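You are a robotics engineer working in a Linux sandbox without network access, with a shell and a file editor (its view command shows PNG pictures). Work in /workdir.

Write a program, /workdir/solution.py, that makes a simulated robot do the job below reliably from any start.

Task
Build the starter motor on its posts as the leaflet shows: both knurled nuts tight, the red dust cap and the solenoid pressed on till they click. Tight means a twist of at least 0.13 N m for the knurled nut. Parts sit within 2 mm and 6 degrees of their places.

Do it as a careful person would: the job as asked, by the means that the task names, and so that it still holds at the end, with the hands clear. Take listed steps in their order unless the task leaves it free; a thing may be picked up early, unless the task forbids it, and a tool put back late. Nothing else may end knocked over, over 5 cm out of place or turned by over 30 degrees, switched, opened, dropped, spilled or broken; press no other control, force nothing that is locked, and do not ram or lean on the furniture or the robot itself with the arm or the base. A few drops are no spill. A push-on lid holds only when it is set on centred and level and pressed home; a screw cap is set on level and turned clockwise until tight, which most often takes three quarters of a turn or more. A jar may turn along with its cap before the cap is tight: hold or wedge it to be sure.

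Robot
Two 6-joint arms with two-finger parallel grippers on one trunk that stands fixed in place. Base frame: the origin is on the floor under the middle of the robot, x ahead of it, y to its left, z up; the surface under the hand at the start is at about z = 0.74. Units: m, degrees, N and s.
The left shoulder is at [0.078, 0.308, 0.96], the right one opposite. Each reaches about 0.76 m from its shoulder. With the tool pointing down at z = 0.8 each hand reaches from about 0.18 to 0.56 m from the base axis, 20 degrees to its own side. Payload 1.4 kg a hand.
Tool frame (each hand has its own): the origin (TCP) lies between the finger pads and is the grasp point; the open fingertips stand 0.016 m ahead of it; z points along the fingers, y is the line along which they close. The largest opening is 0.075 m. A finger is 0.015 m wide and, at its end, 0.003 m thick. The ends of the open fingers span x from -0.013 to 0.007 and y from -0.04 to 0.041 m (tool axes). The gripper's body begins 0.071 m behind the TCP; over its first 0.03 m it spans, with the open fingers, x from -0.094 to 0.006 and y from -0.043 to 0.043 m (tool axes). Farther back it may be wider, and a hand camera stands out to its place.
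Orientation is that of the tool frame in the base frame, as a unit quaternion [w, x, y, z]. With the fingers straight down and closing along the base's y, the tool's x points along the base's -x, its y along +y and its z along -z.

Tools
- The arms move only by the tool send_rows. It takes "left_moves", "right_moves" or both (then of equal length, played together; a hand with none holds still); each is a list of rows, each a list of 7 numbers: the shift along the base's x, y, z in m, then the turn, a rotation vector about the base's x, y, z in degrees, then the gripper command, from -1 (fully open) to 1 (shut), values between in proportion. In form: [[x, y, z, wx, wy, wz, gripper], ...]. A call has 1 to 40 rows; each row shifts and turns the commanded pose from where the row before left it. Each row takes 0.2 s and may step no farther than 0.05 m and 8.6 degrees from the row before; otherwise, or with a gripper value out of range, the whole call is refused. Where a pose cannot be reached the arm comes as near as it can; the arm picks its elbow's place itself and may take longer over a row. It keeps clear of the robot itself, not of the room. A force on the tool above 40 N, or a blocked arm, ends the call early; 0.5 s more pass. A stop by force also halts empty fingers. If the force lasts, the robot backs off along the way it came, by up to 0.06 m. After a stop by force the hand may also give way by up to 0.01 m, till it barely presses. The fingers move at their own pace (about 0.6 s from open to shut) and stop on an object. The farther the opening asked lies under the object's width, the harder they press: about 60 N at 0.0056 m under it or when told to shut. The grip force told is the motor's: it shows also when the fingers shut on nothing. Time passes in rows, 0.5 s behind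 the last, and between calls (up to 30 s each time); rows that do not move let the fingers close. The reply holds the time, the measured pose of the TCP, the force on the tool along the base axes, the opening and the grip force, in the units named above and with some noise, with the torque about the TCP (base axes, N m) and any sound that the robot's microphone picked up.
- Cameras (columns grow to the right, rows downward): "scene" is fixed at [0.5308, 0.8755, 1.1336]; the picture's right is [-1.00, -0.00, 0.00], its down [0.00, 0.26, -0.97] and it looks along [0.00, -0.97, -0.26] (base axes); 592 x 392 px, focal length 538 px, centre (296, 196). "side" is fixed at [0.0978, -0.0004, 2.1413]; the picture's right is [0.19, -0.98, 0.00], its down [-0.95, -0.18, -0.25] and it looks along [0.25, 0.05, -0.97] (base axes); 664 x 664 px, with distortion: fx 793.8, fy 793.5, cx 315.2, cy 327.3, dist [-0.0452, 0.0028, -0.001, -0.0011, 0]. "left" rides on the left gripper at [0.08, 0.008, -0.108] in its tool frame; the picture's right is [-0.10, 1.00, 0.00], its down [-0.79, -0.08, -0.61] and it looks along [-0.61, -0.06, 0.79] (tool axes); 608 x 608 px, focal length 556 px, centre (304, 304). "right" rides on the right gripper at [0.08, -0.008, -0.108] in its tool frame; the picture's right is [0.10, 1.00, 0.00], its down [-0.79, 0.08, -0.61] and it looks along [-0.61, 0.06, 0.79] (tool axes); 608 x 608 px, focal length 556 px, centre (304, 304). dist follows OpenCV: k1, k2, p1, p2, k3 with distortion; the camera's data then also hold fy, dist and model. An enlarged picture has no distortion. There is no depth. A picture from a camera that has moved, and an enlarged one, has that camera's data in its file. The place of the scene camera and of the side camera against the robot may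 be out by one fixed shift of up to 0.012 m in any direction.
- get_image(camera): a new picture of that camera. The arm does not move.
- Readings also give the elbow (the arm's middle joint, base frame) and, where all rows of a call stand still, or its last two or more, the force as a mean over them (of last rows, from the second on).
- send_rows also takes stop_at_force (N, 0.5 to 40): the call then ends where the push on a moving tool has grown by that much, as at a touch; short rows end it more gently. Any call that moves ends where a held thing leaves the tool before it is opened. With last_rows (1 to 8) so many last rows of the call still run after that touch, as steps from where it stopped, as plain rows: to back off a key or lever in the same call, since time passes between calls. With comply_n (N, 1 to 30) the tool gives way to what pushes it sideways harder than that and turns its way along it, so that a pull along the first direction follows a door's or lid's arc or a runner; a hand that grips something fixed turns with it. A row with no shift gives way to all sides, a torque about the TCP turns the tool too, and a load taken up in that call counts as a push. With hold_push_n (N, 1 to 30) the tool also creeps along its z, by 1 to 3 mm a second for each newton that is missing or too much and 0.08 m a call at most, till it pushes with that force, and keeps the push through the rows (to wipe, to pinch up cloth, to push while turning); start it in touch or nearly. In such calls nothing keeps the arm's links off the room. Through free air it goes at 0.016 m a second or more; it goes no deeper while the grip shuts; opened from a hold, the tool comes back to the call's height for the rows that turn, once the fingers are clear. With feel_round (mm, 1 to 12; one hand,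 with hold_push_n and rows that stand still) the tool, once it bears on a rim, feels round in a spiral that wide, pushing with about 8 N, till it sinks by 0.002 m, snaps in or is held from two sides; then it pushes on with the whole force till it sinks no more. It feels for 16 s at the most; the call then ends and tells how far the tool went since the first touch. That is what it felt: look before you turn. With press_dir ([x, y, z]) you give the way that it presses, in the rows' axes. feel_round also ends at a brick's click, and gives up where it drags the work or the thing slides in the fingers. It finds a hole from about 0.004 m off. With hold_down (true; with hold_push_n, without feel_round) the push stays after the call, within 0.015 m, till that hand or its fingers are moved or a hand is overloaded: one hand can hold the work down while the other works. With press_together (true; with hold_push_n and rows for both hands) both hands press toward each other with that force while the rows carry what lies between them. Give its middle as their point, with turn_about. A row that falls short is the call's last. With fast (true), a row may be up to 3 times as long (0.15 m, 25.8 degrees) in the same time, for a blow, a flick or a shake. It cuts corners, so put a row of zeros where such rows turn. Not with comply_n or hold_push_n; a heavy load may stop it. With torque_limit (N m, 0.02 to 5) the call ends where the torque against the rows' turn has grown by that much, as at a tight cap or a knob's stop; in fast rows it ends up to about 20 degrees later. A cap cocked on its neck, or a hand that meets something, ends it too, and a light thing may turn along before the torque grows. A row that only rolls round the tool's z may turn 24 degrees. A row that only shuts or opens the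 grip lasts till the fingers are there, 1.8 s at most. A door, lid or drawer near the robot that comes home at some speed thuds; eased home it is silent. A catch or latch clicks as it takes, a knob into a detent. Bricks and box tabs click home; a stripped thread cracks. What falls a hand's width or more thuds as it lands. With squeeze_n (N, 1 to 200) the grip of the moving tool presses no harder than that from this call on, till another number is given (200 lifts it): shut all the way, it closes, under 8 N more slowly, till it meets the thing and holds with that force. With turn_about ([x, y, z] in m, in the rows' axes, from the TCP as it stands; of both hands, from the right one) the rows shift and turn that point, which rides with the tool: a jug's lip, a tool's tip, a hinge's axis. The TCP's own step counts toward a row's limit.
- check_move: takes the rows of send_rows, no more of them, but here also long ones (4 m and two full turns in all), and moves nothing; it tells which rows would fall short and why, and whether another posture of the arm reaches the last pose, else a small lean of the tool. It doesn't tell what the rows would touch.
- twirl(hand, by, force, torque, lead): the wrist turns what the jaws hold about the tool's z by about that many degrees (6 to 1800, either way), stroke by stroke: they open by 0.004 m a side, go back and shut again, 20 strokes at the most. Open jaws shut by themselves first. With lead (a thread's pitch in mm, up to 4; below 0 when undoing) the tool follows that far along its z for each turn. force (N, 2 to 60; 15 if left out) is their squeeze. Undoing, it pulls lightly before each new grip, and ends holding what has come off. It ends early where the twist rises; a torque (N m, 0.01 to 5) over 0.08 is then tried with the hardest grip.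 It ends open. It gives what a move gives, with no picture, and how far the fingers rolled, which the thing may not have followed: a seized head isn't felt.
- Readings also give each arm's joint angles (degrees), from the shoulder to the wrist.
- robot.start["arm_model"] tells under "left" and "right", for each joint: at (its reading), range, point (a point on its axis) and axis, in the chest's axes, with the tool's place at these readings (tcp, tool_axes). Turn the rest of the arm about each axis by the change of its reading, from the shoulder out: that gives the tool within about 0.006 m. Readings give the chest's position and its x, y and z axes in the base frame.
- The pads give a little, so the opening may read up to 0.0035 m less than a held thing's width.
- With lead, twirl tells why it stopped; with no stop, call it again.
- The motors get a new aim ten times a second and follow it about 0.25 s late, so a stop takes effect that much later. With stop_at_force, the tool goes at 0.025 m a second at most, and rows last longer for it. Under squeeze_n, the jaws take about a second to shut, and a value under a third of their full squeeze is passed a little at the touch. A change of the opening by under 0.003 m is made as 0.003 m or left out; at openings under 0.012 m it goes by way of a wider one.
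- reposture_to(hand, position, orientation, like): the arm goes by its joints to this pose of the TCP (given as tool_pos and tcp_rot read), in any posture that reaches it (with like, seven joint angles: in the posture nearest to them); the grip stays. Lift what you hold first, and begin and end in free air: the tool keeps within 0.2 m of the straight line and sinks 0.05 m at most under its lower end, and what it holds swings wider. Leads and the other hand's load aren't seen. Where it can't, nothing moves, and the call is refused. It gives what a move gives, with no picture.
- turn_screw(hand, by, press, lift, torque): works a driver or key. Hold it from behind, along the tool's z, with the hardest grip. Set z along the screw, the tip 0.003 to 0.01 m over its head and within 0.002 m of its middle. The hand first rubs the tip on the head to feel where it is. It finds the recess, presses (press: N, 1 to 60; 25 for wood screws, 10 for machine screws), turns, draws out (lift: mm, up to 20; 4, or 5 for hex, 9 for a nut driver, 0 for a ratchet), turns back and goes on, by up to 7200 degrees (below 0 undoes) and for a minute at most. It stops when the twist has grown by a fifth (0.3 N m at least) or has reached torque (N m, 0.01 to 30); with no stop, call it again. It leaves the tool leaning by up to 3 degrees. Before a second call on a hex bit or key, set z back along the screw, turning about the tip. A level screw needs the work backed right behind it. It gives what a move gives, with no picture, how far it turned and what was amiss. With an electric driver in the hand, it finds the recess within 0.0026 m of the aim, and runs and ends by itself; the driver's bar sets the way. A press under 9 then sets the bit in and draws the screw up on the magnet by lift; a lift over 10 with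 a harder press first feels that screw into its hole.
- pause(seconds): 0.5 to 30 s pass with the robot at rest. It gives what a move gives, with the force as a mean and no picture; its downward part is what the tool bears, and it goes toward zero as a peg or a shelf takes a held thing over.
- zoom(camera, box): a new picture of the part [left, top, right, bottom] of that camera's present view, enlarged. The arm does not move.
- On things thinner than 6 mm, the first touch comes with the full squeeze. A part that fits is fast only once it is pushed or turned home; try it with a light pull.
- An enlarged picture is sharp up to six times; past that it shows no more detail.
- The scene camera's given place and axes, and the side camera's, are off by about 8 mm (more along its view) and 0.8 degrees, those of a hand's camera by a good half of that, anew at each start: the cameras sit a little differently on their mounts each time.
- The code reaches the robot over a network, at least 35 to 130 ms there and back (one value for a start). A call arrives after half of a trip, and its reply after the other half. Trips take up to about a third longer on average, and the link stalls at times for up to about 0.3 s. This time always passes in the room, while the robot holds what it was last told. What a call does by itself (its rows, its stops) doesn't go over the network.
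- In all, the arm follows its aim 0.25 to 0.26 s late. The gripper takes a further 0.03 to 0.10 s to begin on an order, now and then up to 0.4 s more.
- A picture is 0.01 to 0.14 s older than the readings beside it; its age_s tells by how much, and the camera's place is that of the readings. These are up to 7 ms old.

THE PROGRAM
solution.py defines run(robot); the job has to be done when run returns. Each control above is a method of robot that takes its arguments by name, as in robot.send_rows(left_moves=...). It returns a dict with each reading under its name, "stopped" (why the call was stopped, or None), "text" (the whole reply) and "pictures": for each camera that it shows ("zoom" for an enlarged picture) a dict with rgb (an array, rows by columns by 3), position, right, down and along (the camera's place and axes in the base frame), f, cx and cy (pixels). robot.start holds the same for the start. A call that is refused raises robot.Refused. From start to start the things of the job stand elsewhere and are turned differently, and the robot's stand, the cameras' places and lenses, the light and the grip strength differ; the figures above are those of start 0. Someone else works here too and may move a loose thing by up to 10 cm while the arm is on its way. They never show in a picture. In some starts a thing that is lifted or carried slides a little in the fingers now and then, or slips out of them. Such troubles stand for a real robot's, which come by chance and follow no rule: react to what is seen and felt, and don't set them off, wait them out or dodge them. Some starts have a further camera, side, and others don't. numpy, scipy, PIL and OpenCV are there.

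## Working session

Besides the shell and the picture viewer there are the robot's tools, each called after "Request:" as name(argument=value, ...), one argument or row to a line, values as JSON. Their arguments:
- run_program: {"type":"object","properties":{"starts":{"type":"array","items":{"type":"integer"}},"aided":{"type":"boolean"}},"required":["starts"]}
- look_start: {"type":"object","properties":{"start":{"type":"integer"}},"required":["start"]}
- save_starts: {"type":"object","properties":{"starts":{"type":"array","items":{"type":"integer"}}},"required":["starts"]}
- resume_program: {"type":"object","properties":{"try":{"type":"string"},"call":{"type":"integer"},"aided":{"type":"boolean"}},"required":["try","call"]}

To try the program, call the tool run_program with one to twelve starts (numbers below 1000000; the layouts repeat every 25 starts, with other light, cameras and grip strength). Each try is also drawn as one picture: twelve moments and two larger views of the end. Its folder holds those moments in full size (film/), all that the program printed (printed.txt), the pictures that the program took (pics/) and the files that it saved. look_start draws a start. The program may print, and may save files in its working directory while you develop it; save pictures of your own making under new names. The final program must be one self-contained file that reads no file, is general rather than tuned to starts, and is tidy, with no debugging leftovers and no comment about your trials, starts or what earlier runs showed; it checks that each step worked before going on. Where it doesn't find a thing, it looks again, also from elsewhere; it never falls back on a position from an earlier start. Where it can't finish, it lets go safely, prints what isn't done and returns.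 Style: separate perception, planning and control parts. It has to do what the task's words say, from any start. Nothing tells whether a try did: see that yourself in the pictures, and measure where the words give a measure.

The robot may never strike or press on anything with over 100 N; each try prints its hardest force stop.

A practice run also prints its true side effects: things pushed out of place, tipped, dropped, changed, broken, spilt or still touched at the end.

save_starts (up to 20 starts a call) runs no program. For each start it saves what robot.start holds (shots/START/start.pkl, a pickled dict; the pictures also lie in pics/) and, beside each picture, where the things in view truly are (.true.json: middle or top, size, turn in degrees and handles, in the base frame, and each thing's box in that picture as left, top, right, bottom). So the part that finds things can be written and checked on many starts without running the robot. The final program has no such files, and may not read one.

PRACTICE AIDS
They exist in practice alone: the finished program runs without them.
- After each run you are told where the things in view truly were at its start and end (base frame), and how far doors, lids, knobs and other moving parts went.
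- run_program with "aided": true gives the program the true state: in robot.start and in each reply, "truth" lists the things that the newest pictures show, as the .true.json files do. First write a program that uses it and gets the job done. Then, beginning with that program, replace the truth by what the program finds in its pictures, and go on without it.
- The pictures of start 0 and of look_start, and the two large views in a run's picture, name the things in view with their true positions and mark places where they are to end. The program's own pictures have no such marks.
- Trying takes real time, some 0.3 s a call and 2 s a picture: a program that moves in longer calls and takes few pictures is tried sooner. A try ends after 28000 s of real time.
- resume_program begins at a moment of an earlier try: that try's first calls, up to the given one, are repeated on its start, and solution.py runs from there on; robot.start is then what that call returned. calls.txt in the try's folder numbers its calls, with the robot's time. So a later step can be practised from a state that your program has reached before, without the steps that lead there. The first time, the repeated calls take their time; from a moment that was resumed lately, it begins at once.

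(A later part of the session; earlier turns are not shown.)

```bash
cd /workdir && cat src/h_grasps.py src/i_routes.py
```

```text
from g_world import *

SPIN_STEP = 15
TYPICAL_SQUEEZE_COST = 0.3


def leaning_tool(azimuth, tilt):
    """Tool axes with the fingers leaning from straight down toward a heading, closing level."""
    z = heading(azimuth) * math.sin(math.radians(tilt)) - EZ * math.cos(math.radians(tilt))
    y = heading(azimuth + 90)
    return np.column_stack([cross(y, z), y, z])


def pad_contact(tool, hold):
    """Length (mm) and middle height of the line along which the pads touch a hold, allowing for a small miss."""
    heights = np.arange(hold.z0 + 0.25, hold.z1, 0.5)
    lengths = []
    for miss in (-1.5, 1.5, 0):
        x, _, z = (apply(inv(tool), np.c_[0 * heights + hold.at[0] + miss, 0 * heights, heights] * MM) / MM).T
        front, back = (np.interp(z, FINGER_SECTIONS[::-1, 0], FINGER_SECTIONS[::-1, k]) for k in (1, 2))
        touching = (np.abs(z) < 16) & (x < front) & (x > np.maximum(back, -12))
        lengths.append(0.5 * touching.sum())
    return min(lengths), heights[touching].mean() if touching.any() else 0.0


class Grips:
    """All the ways to hold a kind of part: tool poses in its frame. Those of one group differ only by its symmetry."""

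    def __init__(self, kind):
        rows, self.groups = [], 0
        for hold in kind.holds:
            span = hold.z1 - hold.z0
            heights = np.arange(hold.z0 - 4, hold.z1 + 6, 1.5) if span < 15 else np.linspace(hold.z0 + 4, hold.z1 - 4, 6)
            aims = [(0, 5)] + [(0, 13)] * (span > 11) + [(-2.5, 5), (2.5, 5)] * (kind is PLANET)
            for tilt, (aside, depth) in itertools.product(range(-130, 141, 10), aims):
                R = leaning_tool(0, tilt)
                tools = np.array([pose(R, (np.r_[hold.at, h] - R @ [aside, 0, 16 - depth]) * MM) for h in heights])
                for tool in tools:
                    length, height = pad_contact(tool, hold)
                    if length >= min(3.5 if kind.grams > 12 else 2.5, span - 0.8):
                        cost = (1 + kind.grams / 80) * (2 / length - 0.08) + 0.15 * (depth < 10) + 0.04 * abs(aside)
                        self.add_turns(rows, kind, hold, tool, cost + 0.4 * bool(hold.at[1] and not hold.turns), height)
        self.tools, self.group, self.cost, self.width, self.contact = map(np.array, zip(*rows))

    def add_turns(self, rows, kind, hold, tool, cost, height):
        turns = np.array(hold.turns or range(0, 360, SPIN_STEP))
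        tools = spins(turns) @ tool
        tried = slice(None) if kind.period else slice(1)
        width = hold.width * MM
        free = clearance(tools[tried], width + 2 * MM, width + 4 * MM, [(kind.shape, np.eye(4))], enough=MM) > 0.3 * MM
        classes = turns % kind.period if kind.period else 0 * turns
        classes = np.where(free, classes, -1)
        for same in set(classes.tolist()) - {-1}:
            for tool in tools[classes == same]:
                rows.append((tool, self.groups, cost, width, height * MM))
                if kind.flips:
                    flipped = pose(turn(EX, 180), EZ * kind.height) @ tool
                    rows.append((flipped, self.groups, cost, width, kind.height - height * MM))
            self.groups += 1


def spins(turns):
    return np.array([pose(turn(EZ, a)) for a in turns.tolist()])


@functools.lru_cache(None)
def grips_of(kind):
    return Grips(kind)


def raised(tools, by):
    tools = np.array(tools)
    tools[..., :3, 3] += by
    return tools


def raised_along(tool, shifts):
    return raised(np.tile(tool, (len(shifts), 1, 1)), shifts)


def reach_cost(hand, tools):
    """How awkward tool poses are for an arm; infinite where it can't take them."""
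    q, margin = solve_joints(hand, tools)
    cost = 2.0 / np.maximum(margin, 1) + 0.3 * (np.abs(q[:, 4] - 90) / 60) ** 2 + 0.1 * (q[:, 5] / 100) ** 2
    return np.where(margin > 4.5, cost, np.inf)


# How the hand comes to a part or leaves it: the grip used, how far above the pose the part is let go, the opening,
# the straight way of the open hand into free air, and that of the hand with the part once it has lifted it free.
Access = namedtuple("Access", "cost index lift opening way carry")


class Site:
    """A pose of a part, and what each grip costs there. The costs are guesses until they have been checked."""

    def __init__(self, world, thing, T, step=None):
        self.world, self.thing, self.T, self.step = world, thing, T, step
        self.grips = grips_of(thing.kind)
        self.bodies = world.bodies(without=thing) + [(MOUNT, np.eye(4))]
        self.lifts = np.unique(np.linspace(0, step.slide if step else 0, 8).round()) * MM
        self.tools = T @ self.grips.tools
        self.checked = {}
        self.costs = {hand: self.guess(hand) for hand in HANDS}

    def guess(self, hand):
        tools, kind = self.tools, self.thing.kind
        cost = np.full(len(tools), np.inf)
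        rows = np.flatnonzero((np.abs(tools[:, 2, 1]) < 0.55) & (tools[:, 2, 2] < 0.2))
        cost[rows] = reach_cost(hand, tools[rows])
        rows = np.flatnonzero(np.isfinite(cost))
        cost[rows] += 0.5 * reach_cost(hand, raised(tools[rows], EZ * self.headroom()))
        above_ground = ground_clearance(self.world, tools[rows], self.grips.width[rows] + 10 * MM)
        cost[rows] += np.where(above_ground > 1.4 * MM, 2 * MM / np.maximum(above_ground, MM) - 0.05, np.inf)
        lever = np.abs(self.grips.contact - kind.height / 2) * math.hypot(*self.T[:2, 2])
        return cost + 1.5 * np.abs(tools[:, 2, 1]) + lever * kind.grams * 0.2 + TYPICAL_SQUEEZE_COST

    def headroom(self):
        """How far the part has to rise to come free."""
        if self.step is None:
            return 10 * MM if self.thing.kind.stands or self.T[2, 2] < 0.9 else 40 * MM
        return (self.step.gates[0][0] - self.step.seat[2] + 12) * MM

    def best_of_groups(self, hand):
        best = np.full(self.grips.groups, np.inf)
        np.minimum.at(best, self.grips.group, self.costs[hand])
        return best

    def check(self, hand, group):
        """The best access with a grip of a group, or None where checking it has made it dearer."""
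        rows = np.flatnonzero((self.grips.group == group) & np.isfinite(self.costs[hand]))
        rows = rows[np.argsort(self.costs[hand][rows])]
        if (hand, rows[0]) in self.checked:
            return self.checked[hand, rows[0]]
        rows = np.array([k for k in rows[:8] if (hand, k) not in self.checked])
        widths = self.grips.width[rows]
        least = 0.7 * MM if self.step else 2.5 * MM
        margins = (2.0, 4.0) if self.step else (5.0, 9.0)
        best = {}
        for lift, margin in itertools.product(self.lifts[::-1], margins):
            live = np.array([(lift, margin) == (self.lifts[-1], margins[0]) or k in best for k in rows])
            openings = np.minimum(widths[live] + 2 * margin * MM, FULL_OPENING)
            room = clearance(raised(self.tools[rows[live]], EZ * lift), widths[live], openings, self.bodies, enough=8 * MM)
            for k, opening, space in zip(rows[live], openings, room):
                cost = least / max(space, 1e-4) * 1.5 + 1.2 * lift / max(self.lifts[-1], 15 * MM) + 0.1 * (margin == margins[0])
                if space > least and (k not in best or cost < best[k][0]):
                    best[k] = cost, lift, opening
        for k in rows:
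            ways = self.ways_out(hand, k, *best[k][1:]) if k in best else None
            self.costs[hand][k] += np.inf if ways is None else best[k][0] - TYPICAL_SQUEEZE_COST
            self.checked[hand, k] = None if ways is None else Access(self.costs[hand][k], k, *best[k][1:], *ways)
        return None

    def ways_out(self, hand, index, lift, opening):
        """The ways into free air of the open hand and of the hand with the part, or None."""
        tool, width, shape = self.tools[index], self.grips.width[index], self.thing.kind.shape
        way = way_out(hand, raised(tool, EZ * lift), opening, self.bodies + [(shape, self.T)])
        rising = raised_along(tool, np.outer(np.linspace(lift, self.headroom(), 6)[1:], EZ))
        if way is None or clearance(rising, width, width, self.bodies, enough=2 * MM).min() < 0.8 * MM:
            return None
        carry = way_out(hand, rising[-1], width, self.bodies, (shape, inv(self.grips.tools[index])))
        return None if carry is None else (way, carry)


def way_out(hand, tool, opening, bodies, load=None):
    """The shortest straight way that takes a hand into free air: up, back along its fingers, or aslant."""
    closing, back = tool[:3, 1], -tool[:3, 2]
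    lengths = np.array([4, 10, 18, 28, 40, 55, 70, 85, 100, 120, 140, 160]) * MM
    aside = unit(cross(closing, EZ))
    for direction in [unit(EZ - closing[2] * closing), back, unit(back + EZ)] + [unit(EZ + k * aside) for k in (1, -1)]:
        tools = raised_along(tool, np.outer(lengths, direction))
        room = clearance(tools, opening, opening, bodies, load)
        good = np.minimum.accumulate(room) > (2.5 if load else 0.7) * MM
        good &= np.minimum.accumulate(solve_joints(hand, tools)[1]) > 3
        good &= (np.minimum.accumulate(room[::-1])[::-1] > 11 * MM) & (lengths > 25 * MM)
        if good.any():
            return direction * lengths[good.argmax()]
    return None


Transfer = namedtuple("Transfer", "cost hand source target take give")


def transfer_costs(source, target):
    style = np.zeros(source.grips.groups)
    style[source.grips.group] = source.grips.cost
    return np.array([style + source.best_of_groups(hand) + target.best_of_groups(hand) for hand in HANDS])


def best_transfer(source, target, at_most=np.inf):
    """The cheapest way to carry a part from one site to another in one grip."""
    while True:
        costs = transfer_costs(source, target)
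        side, group = np.unravel_index(costs.argmin(), costs.shape)
        if not costs[side, group] < at_most:
            return None
        give = target.check(HANDS[side], group)
        take = give and source.check(HANDS[side], group)
        if take:
            return Transfer(costs[side, group], HANDS[side], source, target, take, give)
from h_grasps import *

REGRIP_COST = 2.5
PATH_MARGIN, ARM_MARGIN = 22 * MM, 25 * MM


def resting_pose(kind, spot, attitude, azimuth):
    """A part standing on a spot, or lying there on its side."""
    R = turn(EZ, azimuth) @ (np.eye(3) if attitude == "standing" else turn(EY, kind.lying_tilt))
    T = pose(R, spot - R @ kind.shape.middle)
    return shifted(T, EZ * (spot[2] - apply(T, kind.shape.skin)[:, 2].min()))


def staging_spots(world, thing):
    """Free spots on the board to set a part down on: one near each shoulder and one between them."""
    cells = np.stack(np.meshgrid(np.arange(-0.15, 0.15, 0.015), np.arange(-0.27, 0.28, 0.015)), -1).reshape(-1, 2)
    spots = np.c_[world.board + cells @ world.bench[:2, :2].T, np.full(len(cells), world.board_top)]
    size = thing.kind.shape.radius
    spots = spots[world.on_board(spots, -size - 8 * MM)]
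    room = np.full(len(spots), 0.09)
    for shape, T in world.bodies(without=thing):
        centres, radii, _ = shape.clusters()
        room = np.minimum(room, (np.linalg.norm(spots[:, None, :2] - apply(T, centres)[:, :2], axis=2) - radii).min(1) - size)
    spots, room = spots[room > 10 * MM], room[room > 10 * MM]
    reaches = [np.linalg.norm(spots[:, :2] - SHOULDER[:2] * [1, SIDE[hand]], axis=1) for hand in HANDS]
    wants = [np.abs(reaches[0] - 0.3), np.abs(reaches[1] - 0.3), np.maximum(*reaches)]
    return [spots[k] for k in {int(np.argmin(want - 1.5 * room)) for want in wants if len(spots)}]


def staging_sites(world, thing):
    kind = thing.kind
    poses = []
    for spot in staging_spots(world, thing):
        if kind.stands:
            poses += [resting_pose(kind, spot, "standing", a) for a in range(0, kind.period or 1, 30)]
        if kind.lying_tilt and abs(thing.T[2, 2]) < 0.6:
            poses += [resting_pose(kind, spot, "lying", a) for a in range(0, 360, 45)]
    return [Site(world, thing, T) for T in poses]


def best_route(routes):
    """The first transfer of the cheapest of some routes, each a list of sites."""
    settled = {}

    def cost(pair):
        if pair in settled:
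            return settled[pair].cost if settled[pair] else np.inf
        return guesses[pair]

    legs = [list(zip(route, route[1:])) for route in routes]
    guesses = {pair: transfer_costs(*pair).min() for pair in {pair for route in legs for pair in route}}
    while legs:
        route = min(legs, key=lambda route: sum(cost(pair) + REGRIP_COST for pair in route))
        open_pairs = [pair for pair in route if pair not in settled]
        if not np.isfinite(sum(map(cost, route))):
            break
        if not open_pairs:
            return settled[route[0]], len(route)
        settled[open_pairs[-1]] = best_transfer(*open_pairs[-1])
    return None, 0


def next_transfer(world, thing, step, seat):
    """The next move of a part toward its seat: straight there, or to a spot where it can be gripped better."""
    here, there = Site(world, thing, thing.T), Site(world, thing, seat, step)
    direct = best_transfer(here, there)
    if direct and direct.cost < 2 * REGRIP_COST:
        return direct
    stages = staging_sites(world, thing)
    standing = [site for site in stages if site.T[2, 2] > 0.9]
    routes = [[here, there]] + [[here, site, there] for site in stages]
    routes += [[here, first, second, there] for first in stages if first not in standing for second in standing]
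    return best_route(routes)[0]


def joint_steps(hand, a, b, reach, degrees):
    """Joint angles from a (left out) to b, in steps that move the tool by no more than reach and degrees."""
    count = 1
    while True:
        joints = np.linspace(a, b, count + 1)
        tools = [arm_chain(hand, q)[0] for q in joints]
        worst = max(max(d / reach, angle / degrees) for d, angle in map(gap, tools, tools[1:]))
        if worst <= 1:
            return joints[1:], tools[1:]
        count = max(count + 1, int(count * worst))


class Traveller:
    """An arm as the path planner sees it: its opening, what it holds, and the balls that cover the other arm."""

    def __init__(self, world, hand, widths, load, other):
        self.world, self.hand, self.widths, self.load, self.other = world, hand, widths, load, other
        self.bodies = world.bodies() + [(MOUNT, np.eye(4))]

    def room(self, tools):
        room = np.minimum(clearance(tools, *self.widths, self.bodies, self.load, PATH_MARGIN),
                          ground_clearance(self.world, tools, self.widths[1]))
        if self.load:
            points = transformed(tools @ self.load[1], self.load[0].skin[::15])
            room = np.minimum(room, (points[..., 2] - self.world.ground(points, 10 * MM)).min(1))
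        return room

    def arm_gap(self, q):
        balls = arm_balls(self.hand, q)
        if self.load:
            middle = apply(arm_chain(self.hand, q)[0] @ self.load[1], self.load[0].middle)
            balls = np.vstack([balls[0], middle]), np.r_[balls[1], self.load[0].radius]
        return ball_gap(balls, self.other)

    def margin_of(self, corners):
        """The share of the wanted distance that a path keeps; less is wanted toward ends that are tight themselves."""
        steps = [joint_steps(self.hand, a, b, 0.018, 6) for a, b in zip(corners, corners[1:])]
        joints = np.vstack([corners[:1]] + [joints for joints, _ in steps])
        tools = np.array([arm_chain(self.hand, corners[0])[0]] + [tool for _, tools in steps for tool in tools])
        way = np.r_[0, np.cumsum(np.linalg.norm(np.diff(tools[:, :3, 3], axis=0), axis=1))]

        def kept(values, margin):
            eased = np.minimum(values[0] + 0.15 * way, values[-1] + 0.15 * (way[-1] - way)) - 3 * MM
            return np.where(values < eased, values / margin, 1).min()

        share = kept(self.room(tools), PATH_MARGIN)
        return min(share, kept(np.array([self.arm_gap(q) for q in joints]), ARM_MARGIN)) if share > 0.3 else share

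    def lifted(self, q, by):
        """The joints with the hand higher up: straight up where the arm reaches, else swung up from the shoulder."""
        above, margin = solve_joints(self.hand, raised(arm_chain(self.hand, q)[0], EZ * by))
        return above[0] if margin[0] > 4 else np.maximum(q - np.eye(6)[1] * by / (7 * MM), JOINT_LOW + 4)

    def path(self, start, goal):
        """Corners of a clear path in the joints, without the start, and the pace for it; None if none is found."""
        heights = (0, 0.04, 0.08, 0.13, 0.19, 0.26)
        options = []
        for up, down, swing in itertools.product(heights, heights, (0, 15, 35)):
            corners = [start] + [self.lifted(start, up)] * (up > 0) + [self.lifted(goal, down)] * (down > 0) + [goal]
            if swing:
                k = 1 + (up > 0)
                middle = (corners[k - 1] + corners[k]) / 2 + np.array([0, -1, 0.4, 0, 0, 0]) * swing
                corners.insert(k, np.clip(middle, JOINT_LOW + 4, JOINT_HIGH - 4))
            options.append(np.array(corners))
        options.sort(key=lambda corners: np.abs(np.diff(corners, axis=0) * [1, 1.3, 1, 0.7, 0.7, 0.7]).max(1).sum())
        best, most = None, 0.35
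        for corners in options:
            share = self.margin_of(corners)
            if share > 0.99:
                return corners[1:], 1.0
            if share > most + 0.05:
                best, most = (corners[1:], 0.5), share
        return best


def looking_tools(mount, distances):
    """Tool poses that put the origin in the free part of the hand camera's picture, and the lines of sight."""
    sight = mount[:3, :3] @ unit([0, -0.22, 1])
    tools, lines = [], []
    for elevation, azimuth in itertools.product((20, 30, 40, 50, 60, 70, 80), range(-180, 180, 15)):
        line = heading(azimuth) * math.cos(math.radians(elevation)) - EZ * math.sin(math.radians(elevation))
        R = frame_from(line, -heading(azimuth)) @ frame_from(sight, EX).T
        for roll, distance in itertools.product(range(-100, 101, 20), distances):
            rolled = turn(line, roll) @ R
            tools.append(pose(rolled, -line * distance - rolled @ mount[:3, 3]))
            lines.append(line * distance)
    return np.array(tools), np.array(lines)


def best_viewpoint(traveller, choices, points, occluders, preference, start):
    """Joints from which a hand's camera sees some points well. preference gives a cost to each line of sight."""
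    tools, lines = choices
    target = points.mean(0)
    tools = raised(tools, target)
    joints = solve_joints(traveller.hand, tools)[0]
    costs = reach_cost(traveller.hand, tools) + preference(lines) + np.abs(joints - start).max(1) / 250
    best, best_cost = None, np.inf
    order = np.argsort(costs)[:np.isfinite(costs).sum()]
    for batch in np.array_split(order, len(order) // 40 + 1):
        if not len(batch) or costs[batch[0]] > best_cost:
            break
        for k in batch[traveller.room(tools[batch]) >= PATH_MARGIN]:
            if costs[k] < best_cost and traveller.arm_gap(joints[k]) > ARM_MARGIN + 10 * MM:
                cost = costs[k] + 3 * hidden(target - lines[k], points, occluders).mean()
                if cost < best_cost:
                    best, best_cost = joints[k], cost
    return best
```

```bash
cd /workdir && cat src/j_arms.py src/k_sight.py
```

```text
from f_calibration import *
from i_routes import *

FRICTION = np.array([0.16, 0.48, 0.36, 0.25, 0.28, 0.22])
STIFFNESS = np.radians([75, 70, 75, 10.5, 10.5, 10.5])
STEP_SCATTER = np.array([0.16, 0.10, 0.11, 0.10, 0.09, 0.08])
JOINT_SETS = np.array(list(itertools.product((False, True), repeat=6))[1:])
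SHOULDER_JOINT = np.eye(6)[1]


def grip_value(opening):
    return float(np.clip(1 - 2 * opening / FULL_OPENING, -1, 1))


class Arm:
    """One arm: what it was told, what it reads, and what it holds.

    Each joint trails its aim by a bias and by its friction, on the side given by way. The orders sent lie beyond
    the aims by what the joints give under a force: the load's weight, less any push. lash tells on which side of its
    play the first joint lies. fix takes the calibrated tool pose to the true one as last seen near here."""

    def __init__(self, hand, reply):
        self.hand, self.grip, self.load = hand, -1.0, None
        self.q = joint_reading(reply, hand)
        self.aim, self.told, self.way = self.q.copy(), self.q.copy(), np.zeros(6)
        self.bias, self.friction = np.zeros(6), FRICTION.copy()
        self.lash, self.fix, self.push = 0.0, np.eye(4), 0.0
        self.read(reply)

    def read(self, reply, passing=()):
        q = joint_reading(reply, self.hand)
        first = [self.q[0], *(p[0] for p in passing if abs(p[0] - q[0]) > 0.8), q[0]]
        for change in np.diff(first):
            self.lash = float(np.clip(self.lash + change * (abs(change) > 0.04) / USUAL_PLAY, -1, 1))
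        self.q, self.width = q, reply[self.hand + "_width"]

    def hold(self, load):
        self.load, self.push, self.bias = load, 0.0, np.zeros(6)

    @property
    def weight(self):
        return self.load.kind.grams * 9.81e-3 if self.load else 0.0

    @property
    def posture(self):
        return Posture(self.hand, self.q, self.lash)

    @property
    def strain(self):
        """By how many degrees each joint is held back from its aim, beyond what is usual."""
        return self.aim - self.q - self.bias - self.way * self.friction

    def learn_trail(self, before):
        """Learns from how the joints have come to rest after a move through free air."""
        surprise = np.clip(self.strain, -0.8, 0.8) * (np.abs(self.q - before) > 0.15)
        self.bias = np.clip(self.bias + 0.3 * surprise, -1.5, 1.5)
        self.friction = np.clip(self.friction + 0.17 * surprise * self.way, 0.5 * FRICTION, 2.2 * FRICTION)

    def give(self, q, force):
        """By how many degrees the joints give way to a force on the middle of what the hand holds."""
        point = apply(arm_chain(self.hand, q)[0], self.load.middle if self.load else EZ * 0.012)
        return np.degrees(force @ jacobian(self.hand, q, point)[:3]) / STIFFNESS

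    def order_for(self, aim):
        return aim + self.give(aim, EZ * (self.weight - self.push))

    def aims_along(self, joints):
        """Aims that take the joints through some angles. Joints that needn't move keep their aims."""
        aim, anchor, aims = self.aim.copy(), self.q.copy(), []
        for q in joints:
            moved = np.abs(q - anchor) > 0.1
            self.way[moved], anchor[moved] = np.sign(q - anchor)[moved], q[moved]
            aim[moved] = (q + self.bias + self.way * self.friction)[moved]
            aims.append(aim.copy())
        return aims

    def aim_after(self, step):
        """The aim for a small step of some joints. A joint that goes on the same way is always urged further."""
        way = np.sign(step)
        change = self.q + step + self.bias + way * self.friction - self.aim
        change = way * np.maximum(way * change, np.maximum(0.6 * np.abs(step), 0.12))
        self.way = np.where(step != 0, way, self.way)
        return self.aim + change


class Rig:
    """Moves the arms, in true coordinates."""

    def __init__(self, robot, calibration):
        self.robot, self.calibration, self.reply = robot, calibration, robot.start
        self.arms = {hand: Arm(hand, robot.start) for hand in HANDS}

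    def tool(self, hand):
        arm = self.arms[hand]
        return arm.fix @ self.calibration.tool(arm.posture)

    def joints(self, hand):
        return self.arms[hand].q + self.calibration.offsets(hand)

    def bodies(self, hand):
        """A hand as shapes, with what it holds."""
        arm, tool = self.arms[hand], self.tool(hand)
        held = [(arm.load.kind.shape, tool @ arm.load.T)] if arm.load else []
        return gripper_bodies(tool, arm.width) + held

    def take_reply(self, reply, aims=None):
        self.reply = reply
        for hand, arm in self.arms.items():
            arm.read(reply, (aims or {}).get(hand, ()))

    def rebase(self, hand):
        arm = self.arms[hand]
        arm.told, arm.way, arm.push = arm.q.copy(), np.zeros(6), 0.0
        arm.aim = arm.q - arm.give(arm.q, EZ * arm.weight)

    def play(self, aims, pace=1.0, rest=0, free=False, **options):
        """Takes the arms through their lists of aims together. Tells whether they got to the end.

        rest is the number of still rows after the move; free says that nothing is touched at its end."""
        before = {hand: self.arms[hand].q for hand in aims}
        rows = {}
        for hand, corners in aims.items():
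            arm = self.arms[hand]
            tools, orders = [arm_chain(hand, arm.told)[0]], [arm.order_for(aim) for aim in corners]
            for a, b in zip([arm.told, *orders], orders):
                tools += joint_steps(hand, a, b, 0.048 * pace, 8.4 * pace)[1]
            rows[hand] = [[*(b[:3, 3] - a[:3, 3]).tolist(), *np.degrees(rotvec(b[:3, :3] @ a[:3, :3].T)).tolist(), arm.grip]
                          for a, b in zip(tools, tools[1:])]
            arm.aim, arm.told = corners[-1], orders[-1]
        count = max(map(len, rows.values())) + rest
        for hand in rows:
            rows[hand] += [[0.0] * 6 + [self.arms[hand].grip]] * (count - len(rows[hand]))
        for first in range(0, count, 40):
            reply = self.robot.send_rows(**{hand + "_moves": rows[hand][first:first + 40] for hand in rows}, **options)
            if reply["stopped"] or first + 40 >= count:
                self.take_reply(reply, aims)
            if reply["stopped"]:
                log("stopped:", reply["stopped"])
                for hand in aims:
                    self.rebase(hand)
                return False
        for hand in aims if free else ():
            self.arms[hand].learn_trail(before[hand])
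        return True

    def travel(self, paths, pace=1.0):
        """Follows paths of true joint angles through free air."""
        for hand in paths:
            self.arms[hand].fix = np.eye(4)
        return self.play({hand: self.arms[hand].aims_along(np.array(path) - self.calibration.offsets(hand))
                          for hand, path in paths.items()}, pace, rest=2, free=True)

    def motor_angles(self, hand, tools):
        """The readings at which the tool is at some true poses."""
        arm = self.arms[hand]
        joints = solve_joints(hand, inv(arm.fix) @ np.array(tools))[0]
        lash = np.clip(arm.lash + (joints[-1, 0] - self.joints(hand)[0]) / USUAL_PLAY, -1, 1)
        return np.clip(joints - self.calibration.offsets(hand, lash), JOINT_LOW - 1, JOINT_HIGH + 1)

    def follow(self, hand, tools, **options):
        return self.play({hand: self.arms[hand].aims_along(self.motor_angles(hand, tools))}, **options)

    def go_straight(self, hand, goal, stride=0.02, **options):
        """Moves the tool along a line, by a stride a row."""
        start = self.tool(hand)
        distance, angle = gap(start, goal)
        shares = np.linspace(0, 1, int(max(distance / stride, angle / 6)) + 2)[1:]
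        return self.follow(hand, [blend(start, goal, s) for s in shares], **options)

    def step_joints(self, hand, step, **options):
        return self.play({hand: [self.arms[hand].aim_after(step)]}, **options)

    def miss(self, hand, goal, point, tolerances):
        """How far a point of the tool is from where a goal pose has it, and the tool's turn, in tolerances."""
        tool = self.tool(hand)
        return motion_between(tool, goal, apply(tool, point)) / in_metres(tolerances)

    def is_within(self, hand, goal, point, tolerances):
        x, y, z, *turns = self.miss(hand, goal, point, tolerances)
        return max(math.hypot(x, y), abs(z), np.linalg.norm(turns)) < 1

    def settle(self, hand, goal, point, tolerances, tries=5):
        """Brings the tool to a pose within tolerances (mm and degrees, base axes), moving as few joints as it can."""
        for _ in range(tries):
            if self.is_within(hand, goal, point, tolerances):
                return True
            arm = self.arms[hand]
            rates = jacobian(hand, self.joints(hand), apply(self.calibration.tool(arm.posture), point))
            step = surest_step(rates / in_metres(tolerances)[:, None], self.miss(hand, goal, point, tolerances), arm.way)
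            self.step_joints(hand, step, rest=1 + int(np.abs(step).max() > 0.6), free=True)
        return self.is_within(hand, goal, point, tolerances)

    def let_go(self, hand, opening):
        self.arms[hand].hold(None)
        self.set_opening(hand, opening)

    def set_opening(self, hand, opening):
        self.arms[hand].grip = grip_value(opening)
        self.play({hand: [self.arms[hand].aim]})

    def shut(self, hand, squeeze):
        self.arms[hand].grip = 1.0
        self.play({hand: [self.arms[hand].aim]}, squeeze_n=squeeze)


def in_metres(tolerances):
    return np.r_[np.array(tolerances[:3]) * MM, np.radians(tolerances[3:])]


def surest_step(rates, miss, way):
    """The step of the joints that is likeliest to end near the goal, given how each joint that moves will scatter."""
    options = []
    for joints in JOINT_SETS:
        used, step = rates[:, joints], np.zeros(6)
        step[joints] = np.linalg.solve(used.T @ used + 0.3 * np.eye(joints.sum()), used.T @ miss)
        scatter = rates * joints * (STEP_SCATTER + 0.04 * (step * way <= 0) + 0.04 * np.abs(step))
        spread, left = scatter @ scatter.T + 0.25 * np.eye(6), miss - rates @ step
        if np.abs(step[joints]).min() > 0.06 or joints.all():
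            options.append((left @ np.linalg.solve(spread, left) + np.linalg.slogdet(spread)[1], step))
    return min(options, key=lambda option: option[0])[1]


def log(*words):
    print(*words, flush=True)
from j_arms import *

RECORD = None


def other(hand):
    return HANDS[1 - HANDS.index(hand)]


class Sight:
    """Takes pictures with the hands' cameras and measures in them."""

    def __init__(self, robot, rig, calibration):
        self.robot, self.rig, self.calibration = robot, rig, calibration
        self.lenses = {hand: view_of(robot.start["pictures"][hand]) for hand in HANDS}
        self.world = None

    def would_show(self, hand, tool, width, thing):
        """The share of a loose part that a hand's camera would see from a pose."""
        lens = self.lenses[hand]
        view = View(lens.rgb, lens.f, lens.centre, tool @ self.calibration.mount(hand))
        points = apply(thing.T, thing.kind.shape.skin[::len(thing.kind.shape.skin) // 60 + 1])
        occluders = self.world.bodies(without=thing) + gripper_bodies(tool, width)
        return (view.shows(view.project(points), 25) & ~hidden(view.eye, points, occluders)).mean()

    def picture(self, hand, around=None, radius=0.0):
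        """A view from a hand's camera, enlarged to a radius round a point where that gains much."""
        camera = self.calibration.camera(self.rig.arms[hand].posture)
        lens, picture = self.lenses[hand], None
        if around is not None:
            whole = View(lens.rgb, lens.f, lens.centre, camera)
            half = max(radius / whole.pixel_size(around), lens.size.min() / 8)
            if half < 0.36 * lens.size.min():
                middle = np.clip(whole.project(around), half, lens.size - half)
                picture = self.robot.zoom(camera=hand, box=np.r_[middle - half, middle + half].tolist())["pictures"]["zoom"]
        if picture is None:
            picture = self.robot.get_image(camera=hand)["pictures"][hand]
        view = view_of(picture, self.calibration.camera(self.rig.arms[hand].posture))
        view.posture = self.rig.arms[hand].posture
        view.doubt_point = view.eye + view.camera[:3, 2] * 0.15 if around is None else around
        view.doubt = self.calibration.doubt(view.posture, view.doubt_point)
        return view

    def hands(self, view, without_load=False):
        """The hands as far as they can hide things in a view."""
        bodies = []
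        for hand in HANDS:
            bodies += self.rig.bodies(hand)[:3 if without_load else 4]
            if hand != view.posture.hand:
                bodies.append((CAMERA_BODY, self.rig.tool(hand)))
        return bodies

    def learn_fingers(self, hand, picture):
        camera = self.calibration.mount(hand)
        spread = math.sqrt(self.calibration.covariance.diagonal()[13 * HANDS.index(hand) + 7:][:3].max())
        fit = fit_fingers(view_of(picture, camera), self.rig.arms[hand].width, 1 + 2.5 * spread)
        return fit.score > 0.7 and self.calibration.learn_mount(hand, camera, fit)

    def search_housing(self, view, reach):
        """Finds the housing in a view though it may be far from where it is expected."""
        bench, occluders, starts = self.calibration.bench(), self.hands(view), []
        middle = apply(bench, HOUSING.middle)
        for roll, scale in itertools.product((-5, -2.5, 0, 2.5, 5), (0.9, 0.95, 1, 1.05, 1.1)):
            T = shifted(turned_about(bench, turn(middle - view.eye, roll), middle), (middle - view.eye) * (scale - 1))
            merit, shift = slide_search(HOUSING, T, view, reach, occluders, grain=1.5, most=200)
            starts.append((merit, swung(T, view, shift, apply(T, HOUSING.middle))))
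        starts.sort(key=lambda start: -start[0])
        fit = max((fit_pose(HOUSING, T, [view], stiffness(30, 6), occluders, slack=5) for _, T in starts[:3]),
                  key=lambda fit: fit.score)
        return fit_pose(HOUSING, fit.T, [view], stiffness(30, 6), occluders, slack=1, most=1200)

    def learn_housing(self, view, reach):
        """Calibrates with a view of the bare housing. Tells whether it showed the housing well."""
        doubt, view.doubt = view.doubt, np.zeros((6, 6))
        fit = self.search_housing(view, reach)
        view.doubt = doubt
        log("housing", view.posture.hand, round(fit.score, 2), fit.count)
        return fit.score > 0.55 and fit.count > 250 and self.calibration.learn_bench(view.posture, view, fit)

    def anchor(self, view):
        """Corrects a view's pose, and with it its hand's, by where it shows the motor. Tells whether it could."""
        world, shape, arm = self.world, self.world.motor_shape(), self.rig.arms[view.posture.hand]
        doubt, view.doubt = view.doubt, np.zeros((6, 6))
        pivot = apply(inv(world.bench), view.doubt_point)
        occluders = self.hands(view) + [thing.body for thing in world.loose] + world.fixtures
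        occluders += [(thing.kind.shape, world.bench @ thing.T) for thing in world.built if thing.kind in LOOSELY_SEATED]
        expected = inv(arm.fix) @ world.bench
        _, shift = slide_search(shape, expected, view, 5, occluders, grain=0.5, most=400)
        start = swung(expected, view, shift, view.doubt_point)
        fit = fit_pose(shape, start, [view], np.linalg.inv(4 * doubt), occluders, 1.5, pivot, world.bench, most=1200)
        view.anchored = fit.score > 0.45 and fit.count > 80
        view.doubt = fit.covariance(view.doubt_point) if view.anchored else doubt
        if view.anchored:
            arm.fix = world.bench @ inv(fit.T)
        view.camera = arm.fix @ view.camera
        view.anchor_fit = fit
        return view.anchored

    def measure_load(self, hand, views, spread=1.0):
        """Measures how a part lies in the hand. spread scales how much it may have moved since it was last seen."""
        load, tool = self.rig.arms[hand].load, self.rig.tool(hand)
        shape, expected = load.kind.shape, tool @ load.T
        occluders = self.hands(views[0], without_load=True) + self.world.motor()
        prior = stiffness(np.array([2, 0.7, 2]) * spread, np.array([1.5, 4, 2.5]) * spread, tool[:3, :3])
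        pivot = apply(inv(expected), apply(tool, EZ * 10 * MM))
        fit = fit_pose(shape, expected, views, prior, occluders, 2.5 * spread, pivot, most=900)
        return fit

    def measure_seated(self, kind, seat, views):
        """Measures a part that should be on its seat but may have stuck above it, or have turned."""
        occluders = self.hands(views[0]) + self.world.motor()
        prior = stiffness((1, 1, 2), (2.5, 2.5, 8))
        starts = [shifted(seat, EZ * up * MM) for up in (0, 3, 6, 10)]
        starts += [seat @ pose(turn(EZ, a)) for a in range(-45, 61, 15) if a and kind in (CARRIER, BRUSH_PLATE)]
        fits = [fit_pose(kind.shape, start, views, prior, occluders, 1.5) for start in starts]
        return max(fits, key=lambda fit: fit.score - 8 * abs(fit.T[2, 3] - seat[2, 3]))

    def measure_built(self, thing, views):
        """Measures anew a part of the motor that has play, where the views show it."""
        occluders = self.hands(views[0]) + self.world.motor(without=thing)
        prior = stiffness(0.3, (0.3, 0.3, 4) if thing.kind is CARRIER else (1.5, 1.5, 4))
        fit = fit_pose(thing.kind.shape, self.world.bench @ thing.T, views, prior, occluders, 1.2, EZ * 10 * MM, most=900)
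        if fit.score > 0.45 and fit.count > 40:
            thing.T = inv(self.world.bench) @ fit.T
        return fit

    def measure_thing(self, thing, view, reach):
        """Measures a loose part that may be off by reach (mm), as it lies on the ground."""
        shape = thing.kind.shape
        occluders = self.hands(view) + self.world.bodies(without=thing)
        _, shift = slide_search(shape, thing.T, view, reach, occluders, grain=0.5, most=300)
        start = swung(thing.T, view, shift, thing.middle)
        prior = stiffness((4, 4, 0.7), (3, 3, 6))
        return fit_pose(shape, start, [view], prior, occluders, 2.5, expected=thing.T, most=900)
```

```bash
cd /workdir && cat src/l_job.py
```

```text
from k_sight import *

PARKED = {hand: pose(leaning_tool(10 * SIDE[hand], 10), (0.3, 0.42 * SIDE[hand], 1.04)) for hand in HANDS}


class Stuck(Exception):
    """Something that was tried did not work out."""


def blue_board(view):
    """The middle of the board as a fixed camera shows it."""
    xs, ys = np.meshgrid(np.arange(0.1, 0.8, 0.004), np.arange(-0.45, 0.5, 0.004), indexing="ij")
    pixels = view.project(np.dstack([xs, ys, 0 * xs + 0.752])).astype(np.float32)
    top = cv2.remap(view.rgb, pixels[..., 0], pixels[..., 1], cv2.INTER_LINEAR).astype(float) + 10
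    blue = ((top[..., 2] / top[..., 0] > 1.25) & (top[..., 1] > 55)).astype(np.float32)
    cover = cv2.GaussianBlur(cv2.blur(blue, (137, 75), borderType=cv2.BORDER_CONSTANT), (0, 0), 3)
    k = np.unravel_index(cover.argmax(), cover.shape)
    return np.array([xs[k], ys[k], 0.752])


def housing_from_afar(view, near):
    starts = []
    for yaw in range(0, 360, 10):
        T = pose(turn(EZ, yaw), near)
        merit, shift = slide_search(HOUSING, T, view, 70, grain=1.5, most=200)
        starts.append((merit, slid(T, view, shift, apply(T, HOUSING.middle))))
    starts.sort(key=lambda start: -start[0])
    return max((fit_pose(HOUSING, T, [view], stiffness(40, (1, 1, 8)), slack=5) for _, T in starts[:4]),
               key=lambda fit: fit.score)


class Insertion:
    """Takes a held part down onto its seat, watched by both hands' cameras. Heights are in mm above the board."""

    def __init__(self, job, transfer, step):
        self.job, self.rig, self.sight, self.world = job, job.rig, job.sight, job.world
        self.step, self.hand, self.give = step, transfer.hand, transfer.give
        self.arm, self.gate = self.rig.arms[self.hand], step.gates[0]
        self.planned = transfer.target.tools[self.give.index]
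        self.last = step.seat[2] + self.give.lift / MM
        self.watchers, self.spread = [self.hand], 1.0

    @property
    def seat(self):
        """The seat, right under the middle of the tight spot that is next."""
        drift = self.world.drift(self.step, self.gate.height + self.gate.lead)
        return shifted(self.world.bench @ seat_pose(self.step), drift * self.gate.on_base)

    def tool_at(self, height):
        """The tool pose that has the part's foot at a height, turned about its axis as near as it can be to the plan."""
        load = self.arm.load
        tools = self.seat @ spins(np.arange(0, 360, load.kind.period or 2)) @ inv(load.T)
        tool = tools[np.einsum("nij,ij->n", tools[:, :3, :3], self.planned[:3, :3]).argmax()]
        return raised(tool, EZ * (height - self.step.seat[2]) * MM)

    def offset(self, lead=0):
        """Where a point on the part's axis is: its miss across, and the height of the foot."""
        point = apply(inv(self.seat) @ self.rig.tool(self.hand) @ self.arm.load.T, EZ * lead * MM) / MM
        return point + EZ * (self.step.seat[2] - lead)

    @property
    def height(self):
        return self.offset()[2]

    def point(self, height):
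        return self.seat[:3, 3] + EZ * (height - self.step.seat[2]) * MM

    def views(self, height):
        views = [self.sight.picture(hand, self.point(height), 0.07) for hand in self.watchers]
        for view in views:
            self.sight.anchor(view)
        return views

    def look(self, height):
        """Measures the part against the motor."""
        views, load = self.views(height), self.arm.load
        fit = self.sight.measure_load(self.hand, views, self.spread)
        tool = self.rig.tool(self.hand)
        if self.step.base:
            base = self.world.built_part(self.step.base)
            seen = self.sight.measure_built(base, views)
            self.job.note("base", fit=seen, at=np.r_[base.T[:3, 3] / MM, np.degrees(rotvec(base.T[:3, :3]))])
        self.job.note("load", views, [(load.kind.shape, fit.seen_at), (self.world.motor_shape(), [self.world.bench] * 2)], fit=fit,
                      anchors=np.array([v.anchor_fit.score for v in views]), moved=motion_between(tool @ load.T, fit.T, fit.T[:3, 3]),
                      sd=np.sqrt(fit.covariance(fit.T[:3, 3]).diagonal()))
        if fit.score > 0.35:
            load.T, self.spread = inv(tool) @ fit.T, 0.5

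    def align(self, gate):
        """Brings the part to just above a tight spot, so placed that the shoulder alone will swing it in."""
        height, lead, play, _ = gate
        rig, hand, dropped = self.rig, self.hand, self.last > height + 1
        above = self.last if dropped else height + 3
        if self.height > above + 10:
            rig.go_straight(hand, self.tool_at(above + 5), 0.008, rest=2, free=True)
        across = max((0.45 if dropped else 0.55) * play, 0.35)
        tolerances = across, across, 1.0 if dropped else 1.6, 2.0, 2.0, 1.5 if self.step.kind.period else 10
        for attempt in range(4 if dropped else 3):
            self.look(height + lead)
            sink = jacobian(hand, rig.joints(hand), self.point(height + lead))[:3, 1]
            goal = raised(self.tool_at(above), sink / sink[2] * [1, 1, 0] * (above - height) * MM * (not dropped))
            point = apply(self.arm.load.T, EZ * lead * MM)
            self.job.note("miss", miss=rig.miss(hand, goal, point, tolerances) * in_metres(tolerances), foot=self.offset(lead))
            if rig.is_within(hand, goal, point, np.multiply(tolerances, 1.25 + 0.15 * attempt)):
                break
            done = rig.settle(hand, goal, point, tolerances, 7 if dropped else 5)
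            self.job.note("settled", done=done, foot=self.offset(lead))

    def swing_down(self, depth):
        """Lowers the part with the shoulder alone, until it is at a depth or bears on something."""
        rig, arm = self.rig, self.arm
        for _ in range(5):
            sink = jacobian(self.hand, rig.joints(self.hand), self.point(self.height))[2, 1]
            if self.height < depth + 1 or (arm.way[1] > 0 and arm.strain[1] > 0.7):
                break
            rig.step_joints(self.hand, SHOULDER_JOINT * min(self.height - depth, 6) * MM / -sink, rest=1)
            self.job.note("swing", foot=self.offset(), strain=arm.strain)
        return self.height < depth + 1.5

    def wiggle(self, push, radius):
        """Bears down lightly and circles about the seat's axis."""
        self.arm.push, centre = push, self.tool_at(self.height)
        circle = [raised(centre, heading(a) * radius * MM * min(a / 270, 1, (900 - a) / 180)) for a in range(45, 901, 45)]
        self.rig.follow(self.hand, circle, rest=1)
        self.arm.push = 0.0
        self.job.note("wiggle", foot=self.offset(), strain=self.arm.strain)

    def enter(self, gate):
        self.gate, height = gate, gate.height
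        depth = max(height - 3.5, self.last)
        for attempt in range(4):
            self.align(gate)
            if self.last > height + 1 or self.swing_down(depth):
                return
            self.wiggle(1.5 + attempt, 2 + 0.7 * attempt)
            if self.height < depth + 1.5:
                return
            self.rig.go_straight(self.hand, self.tool_at(height + 4), 0.004, rest=1)
            self.spread = 1.0
        raise Stuck("the part does not go in")

    def lower(self, depth):
        """Lets the part down where it is guided."""
        enough = depth + (2.5 if self.give.lift else 1.0)
        if self.height > enough + 3:
            self.rig.go_straight(self.hand, self.tool_at(depth), 0.005, rest=1)
            self.job.note("down", foot=self.offset(), strain=self.arm.strain)
        for push in (1.5, 3):
            if self.height > enough and not self.swing_down(enough - 1.5):
                self.wiggle(push, 1.5)

    def run(self):
        job, rig, hand, step = self.job, self.rig, self.hand, self.step
        first = step.gates[0][0]
        job.go_to(hand, raised(self.tool_at(first + 12), self.give.carry))
        job.note("above", grams=job.weigh(hand))
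        rig.go_straight(hand, self.tool_at(first + 12), 0.012, rest=2, free=True)
        if job.observe(hand, step, self.seat, first):
            self.watchers.append(other(hand))
        for gate in step.gates:
            if self.height > gate.height - 1 and self.last < gate.height + 4:
                self.enter(gate)
        if self.last < step.gates[-1].height - 2:
            self.lower(self.last)
        rig.let_go(hand, self.give.opening)
        rig.go_straight(hand, raised(rig.tool(hand), self.give.way), 0.012)
        views = self.views(step.seat[2] + step.kind.height / MM)
        fit = self.sight.measure_seated(step.kind, self.world.seat(step), views)
        job.note("after", views, [(step.kind.shape, fit.seen_at), (self.world.motor_shape(), [self.world.bench] * 2)], fit=fit,
                 moved=motion_between(self.seat, fit.T, self.seat[:3, 3]))
        T = fit.T if step.kind in LOOSELY_SEATED and fit.score > 0.45 else self.world.seat(step)
        self.world.built.append(Thing(step.kind, inv(self.world.bench) @ T))


class Job:
    def __init__(self, robot):
        self.robot = robot
        self.calibration = Calibration(robot.start)
        self.rig = Rig(robot, self.calibration)
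        self.sight = Sight(robot, self.rig, self.calibration)
        self.world = self.sight.world = World(self.calibration.bench())

    def note(self, *args, **options):
        pass

    def traveller(self, hand, opening=None):
        arm = self.rig.arms[hand]
        widths = sorted((arm.width, arm.width if opening is None else opening))
        return Traveller(self.world, hand, widths, arm.load and (arm.load.kind.shape, arm.load.T),
                         arm_balls(other(hand), self.rig.joints(other(hand))))

    def park(self, hand):
        if gap(self.rig.tool(hand), PARKED[hand])[0] > 0.03:
            self.go(hand, solve_joints(hand, PARKED[hand])[0][0], make_room=False)

    def go(self, hand, joints, opening=None, make_room=True):
        """Takes an arm through free air to some joint angles, parking the other if that is in the way."""
        traveller = self.traveller(hand, opening)
        crowded = make_room and traveller.arm_gap(joints) < ARM_MARGIN + 30 * MM
        path = None if crowded else traveller.path(self.rig.joints(hand), joints)
        if path is None and make_room:
            self.park(other(hand))
            path = self.traveller(hand, opening).path(self.rig.joints(hand), joints)
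        if path is None:
            raise Stuck("no clear way")
        if opening is not None:
            self.rig.arms[hand].grip = grip_value(opening)
        if not self.rig.travel({hand: path[0]}, path[1]):
            raise Stuck("the arm was stopped on its way")

    def go_to(self, hand, tool, opening=None):
        self.go(hand, solve_joints(hand, tool)[0][0], opening)

    def look_from(self, hand, points, distances, preference, occluders=()):
        """Takes a hand's camera to where it sees some points. Tells whether there is such a place."""
        choices = looking_tools(self.calibration.mount(hand), distances)
        joints = best_viewpoint(self.traveller(hand, FULL_OPENING), choices, points, occluders, preference, self.rig.joints(hand))
        if joints is None:
            return False
        self.go(hand, joints, FULL_OPENING, make_room=False)
        return True

    def calibrate(self):
        scene = view_of(self.robot.start["pictures"]["scene"])
        board = blue_board(scene)
        self.calibration.guess_bench(housing_from_afar(scene, board).T)
        self.world.bench, self.world.board = self.calibration.bench(), board[:2]
        self.world.fixtures = [(Shape([box(-300, 450, -500, 500, 100, 130, "black")]), self.world.bench)]
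        for hand in HANDS:
            log("fingers", hand, self.sight.learn_fingers(hand, self.robot.start["pictures"][hand]))
        reach = 80
        for hand in HANDS:
            self.park(other(hand))
            for azimuth, elevation in ((-10, 55), (-60, 70), (-35, 40)):
                wanted = heading(azimuth * SIDE[hand]) * math.cos(math.radians(elevation)) - EZ * math.sin(math.radians(elevation))
                self.look_from(hand, apply(self.world.bench, [[0, -0.015, 0.07]]), (0.3, 0.34),
                               lambda lines: np.linalg.norm(lines - wanted * 0.3, axis=1) * 15)
                view = self.sight.picture(hand)
                if self.sight.learn_housing(view, reach):
                    reach = 30
                self.sight.learn_fingers(hand, dict(rgb=view.rgb, f=view.f, cx=view.centre[0], cy=view.centre[1]))
                self.world.bench = self.calibration.bench()
        self.world.fixtures = []
        log(self.calibration.state.round(2))

    def locate(self, hand, thing):
        """Measures a loose part from where a hand's camera is."""
        view = self.sight.picture(hand, thing.middle, thing.kind.shape.radius + 15 * MM)
        fit = self.sight.measure_thing(thing, view, 10)
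        self.note("locate", [view], [(thing.kind.shape, fit.seen_at)], fit=fit, moved=motion_between(thing.T, fit.T, thing.middle))
        if fit.score < 0.4:
            raise Stuck("the part is not where it was")
        thing.T, self.rig.arms[hand].fix = fit.T, fit.T @ inv(fit.seen_at[0])

    def inspect(self, hand, thing):
        points = apply(thing.T, thing.kind.shape.skin[::len(thing.kind.shape.skin) // 20 + 1])
        if not self.look_from(hand, points, (0.18, 0.23, 0.3), lambda lines: 4 * np.linalg.norm(lines, axis=1)
                              + np.abs(lines[:, 2] / np.linalg.norm(lines, axis=1) + 0.75), self.world.bodies(without=thing)):
            raise Stuck("the part can't be seen")
        self.locate(hand, thing)

    def pick(self, transfer):
        rig, hand, thing, take = self.rig, transfer.hand, transfer.source.thing, transfer.take
        grips, arm = transfer.source.grips, rig.arms[hand]
        grip = grips.tools[take.index]
        nearer = [raised(thing.T @ grip, unit(take.way) * d) for d in np.arange(min(np.linalg.norm(take.way), 0.05), 0.012, -0.005)]
        shares = [self.sight.would_show(hand, tool, take.opening, thing) for tool in nearer]
        if max(shares) < 0.5:
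            self.inspect(hand, thing)
        self.go_to(hand, raised(thing.T @ grip, take.way), take.opening)
        if max(shares) >= 0.5:
            lookout = next(tool for tool, share in zip(nearer, shares) if share > max(shares) - 0.1)
            if gap(lookout, rig.tool(hand))[0] > 8 * MM:
                rig.go_straight(hand, lookout, 0.02, rest=1, free=True)
            self.locate(hand, thing)
        goal = thing.T @ grip
        rig.go_straight(hand, raised(goal, unit(take.way) * 4 * MM), 0.015, rest=2, free=True)
        rig.settle(hand, goal, EZ * 11 * MM, (1.3, 1.3, 1.0, 2, 2, 3))
        self.note("at grip", miss=motion_between(rig.tool(hand), goal, goal[:3, 3]))
        rig.shut(hand, thing.kind.squeeze)
        self.note("shut", width=arm.width, miss=motion_between(rig.tool(hand), goal, goal[:3, 3]))
        if abs(arm.width - grips.width[take.index] + 1.2 * MM) > 3.5 * MM:
            rig.set_opening(hand, take.opening)
            rig.go_straight(hand, raised(goal, take.way))
            raise Stuck("the grip missed")
        held = inv(rig.tool(hand)) @ thing.T
        held = shifted(held, EY * (inv(grip) - held)[1, 3])
        if thing.kind.flips and transfer.target.step and (transfer.target.tools[transfer.give.index] @ held)[2, 2] < 0:
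            held = held @ pose(turn(EX, 180), EZ * thing.kind.height)
        arm.hold(Thing(thing.kind, held))
        self.world.loose.remove(thing)
        lifted = raised(rig.tool(hand), EZ * transfer.source.headroom())
        rig.go_straight(hand, lifted, 0.008)
        self.note("lifted", miss=motion_between(rig.tool(hand), lifted, lifted[:3, 3]), grams=self.weigh(hand))
        rig.go_straight(hand, raised(lifted, take.carry), 0.015)
        self.note("out", grams=self.weigh(hand))

    def weigh(self, hand):
        arm = self.rig.arms[hand]
        give = arm.give(arm.q, EZ)
        return round((arm.weight + give @ (arm.strain + arm.bias) / (give @ give + 1e-9)) / 9.81e-3)

    def observe(self, hand, step, seat, height):
        """Brings the other hand's camera to where it sees the seat from the side."""
        tool = self.rig.tool(hand)
        point = shifted(seat, EZ * (height - step.seat[2]) * MM)[:3, 3]
        girth = step.kind.shape.girth
        points = point + np.array([heading(a) * girth + EZ * z for a in range(0, 360, 45) for z in (0.003, step.kind.height / 2)])
        own = unit((point - apply(tool, self.calibration.mount(hand)[:3, 3])) * [1, 1, 0])

        def preference(lines):
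            length = np.linalg.norm(lines, axis=1)
            return 1.5 * (lines @ own / length) ** 2 + 1.5 * np.abs(lines[:, 2] / length + 0.55) + 4 * length

        return self.look_from(other(hand), points, (0.22, 0.26, 0.31, 0.37), preference, self.rig.bodies(hand)[:3] + [(CAMERA_BODY, tool)])

    def insert(self, transfer, step):
        Insertion(self, transfer, step).run()

    def set_down(self, transfer):
        rig, hand, give, site = self.rig, transfer.hand, transfer.give, transfer.target
        arm = rig.arms[hand]
        goal = site.tools[give.index]
        self.go_to(hand, raised(goal, EZ * site.headroom() + give.carry))
        rig.go_straight(hand, raised(goal, EZ * site.headroom()), 0.012)
        rig.go_straight(hand, raised(goal, EZ * 5 * MM), 0.012)
        rig.go_straight(hand, raised(goal, EZ * -2 * MM), 0.004)
        self.world.loose.append(Thing(arm.load.kind, site.T))
        rig.let_go(hand, give.opening)
        rig.go_straight(hand, raised(rig.tool(hand), give.way), 0.015)

    def build(self, step):
        for _ in range(5):
            thing = next(thing for thing in self.world.loose if thing.kind is step.kind)
            transfer = next_transfer(self.world, thing, step, self.world.seat(step))
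            if transfer is None:
                raise Stuck("no way to grip")
            tool = transfer.target.tools[transfer.give.index]
            log("==", step.kind.name, transfer.hand, "cost %.1f" % transfer.cost, "tilt %.0f" % math.degrees(math.atan2(-tool[2, 0], -tool[2, 2])),
                "lift", transfer.give.lift, "direct" if transfer.target.step else "stage", "t", self.rig.reply["t"])
            self.pick(transfer)
            if transfer.target.step:
                return self.insert(transfer, step)
            self.set_down(transfer)
```

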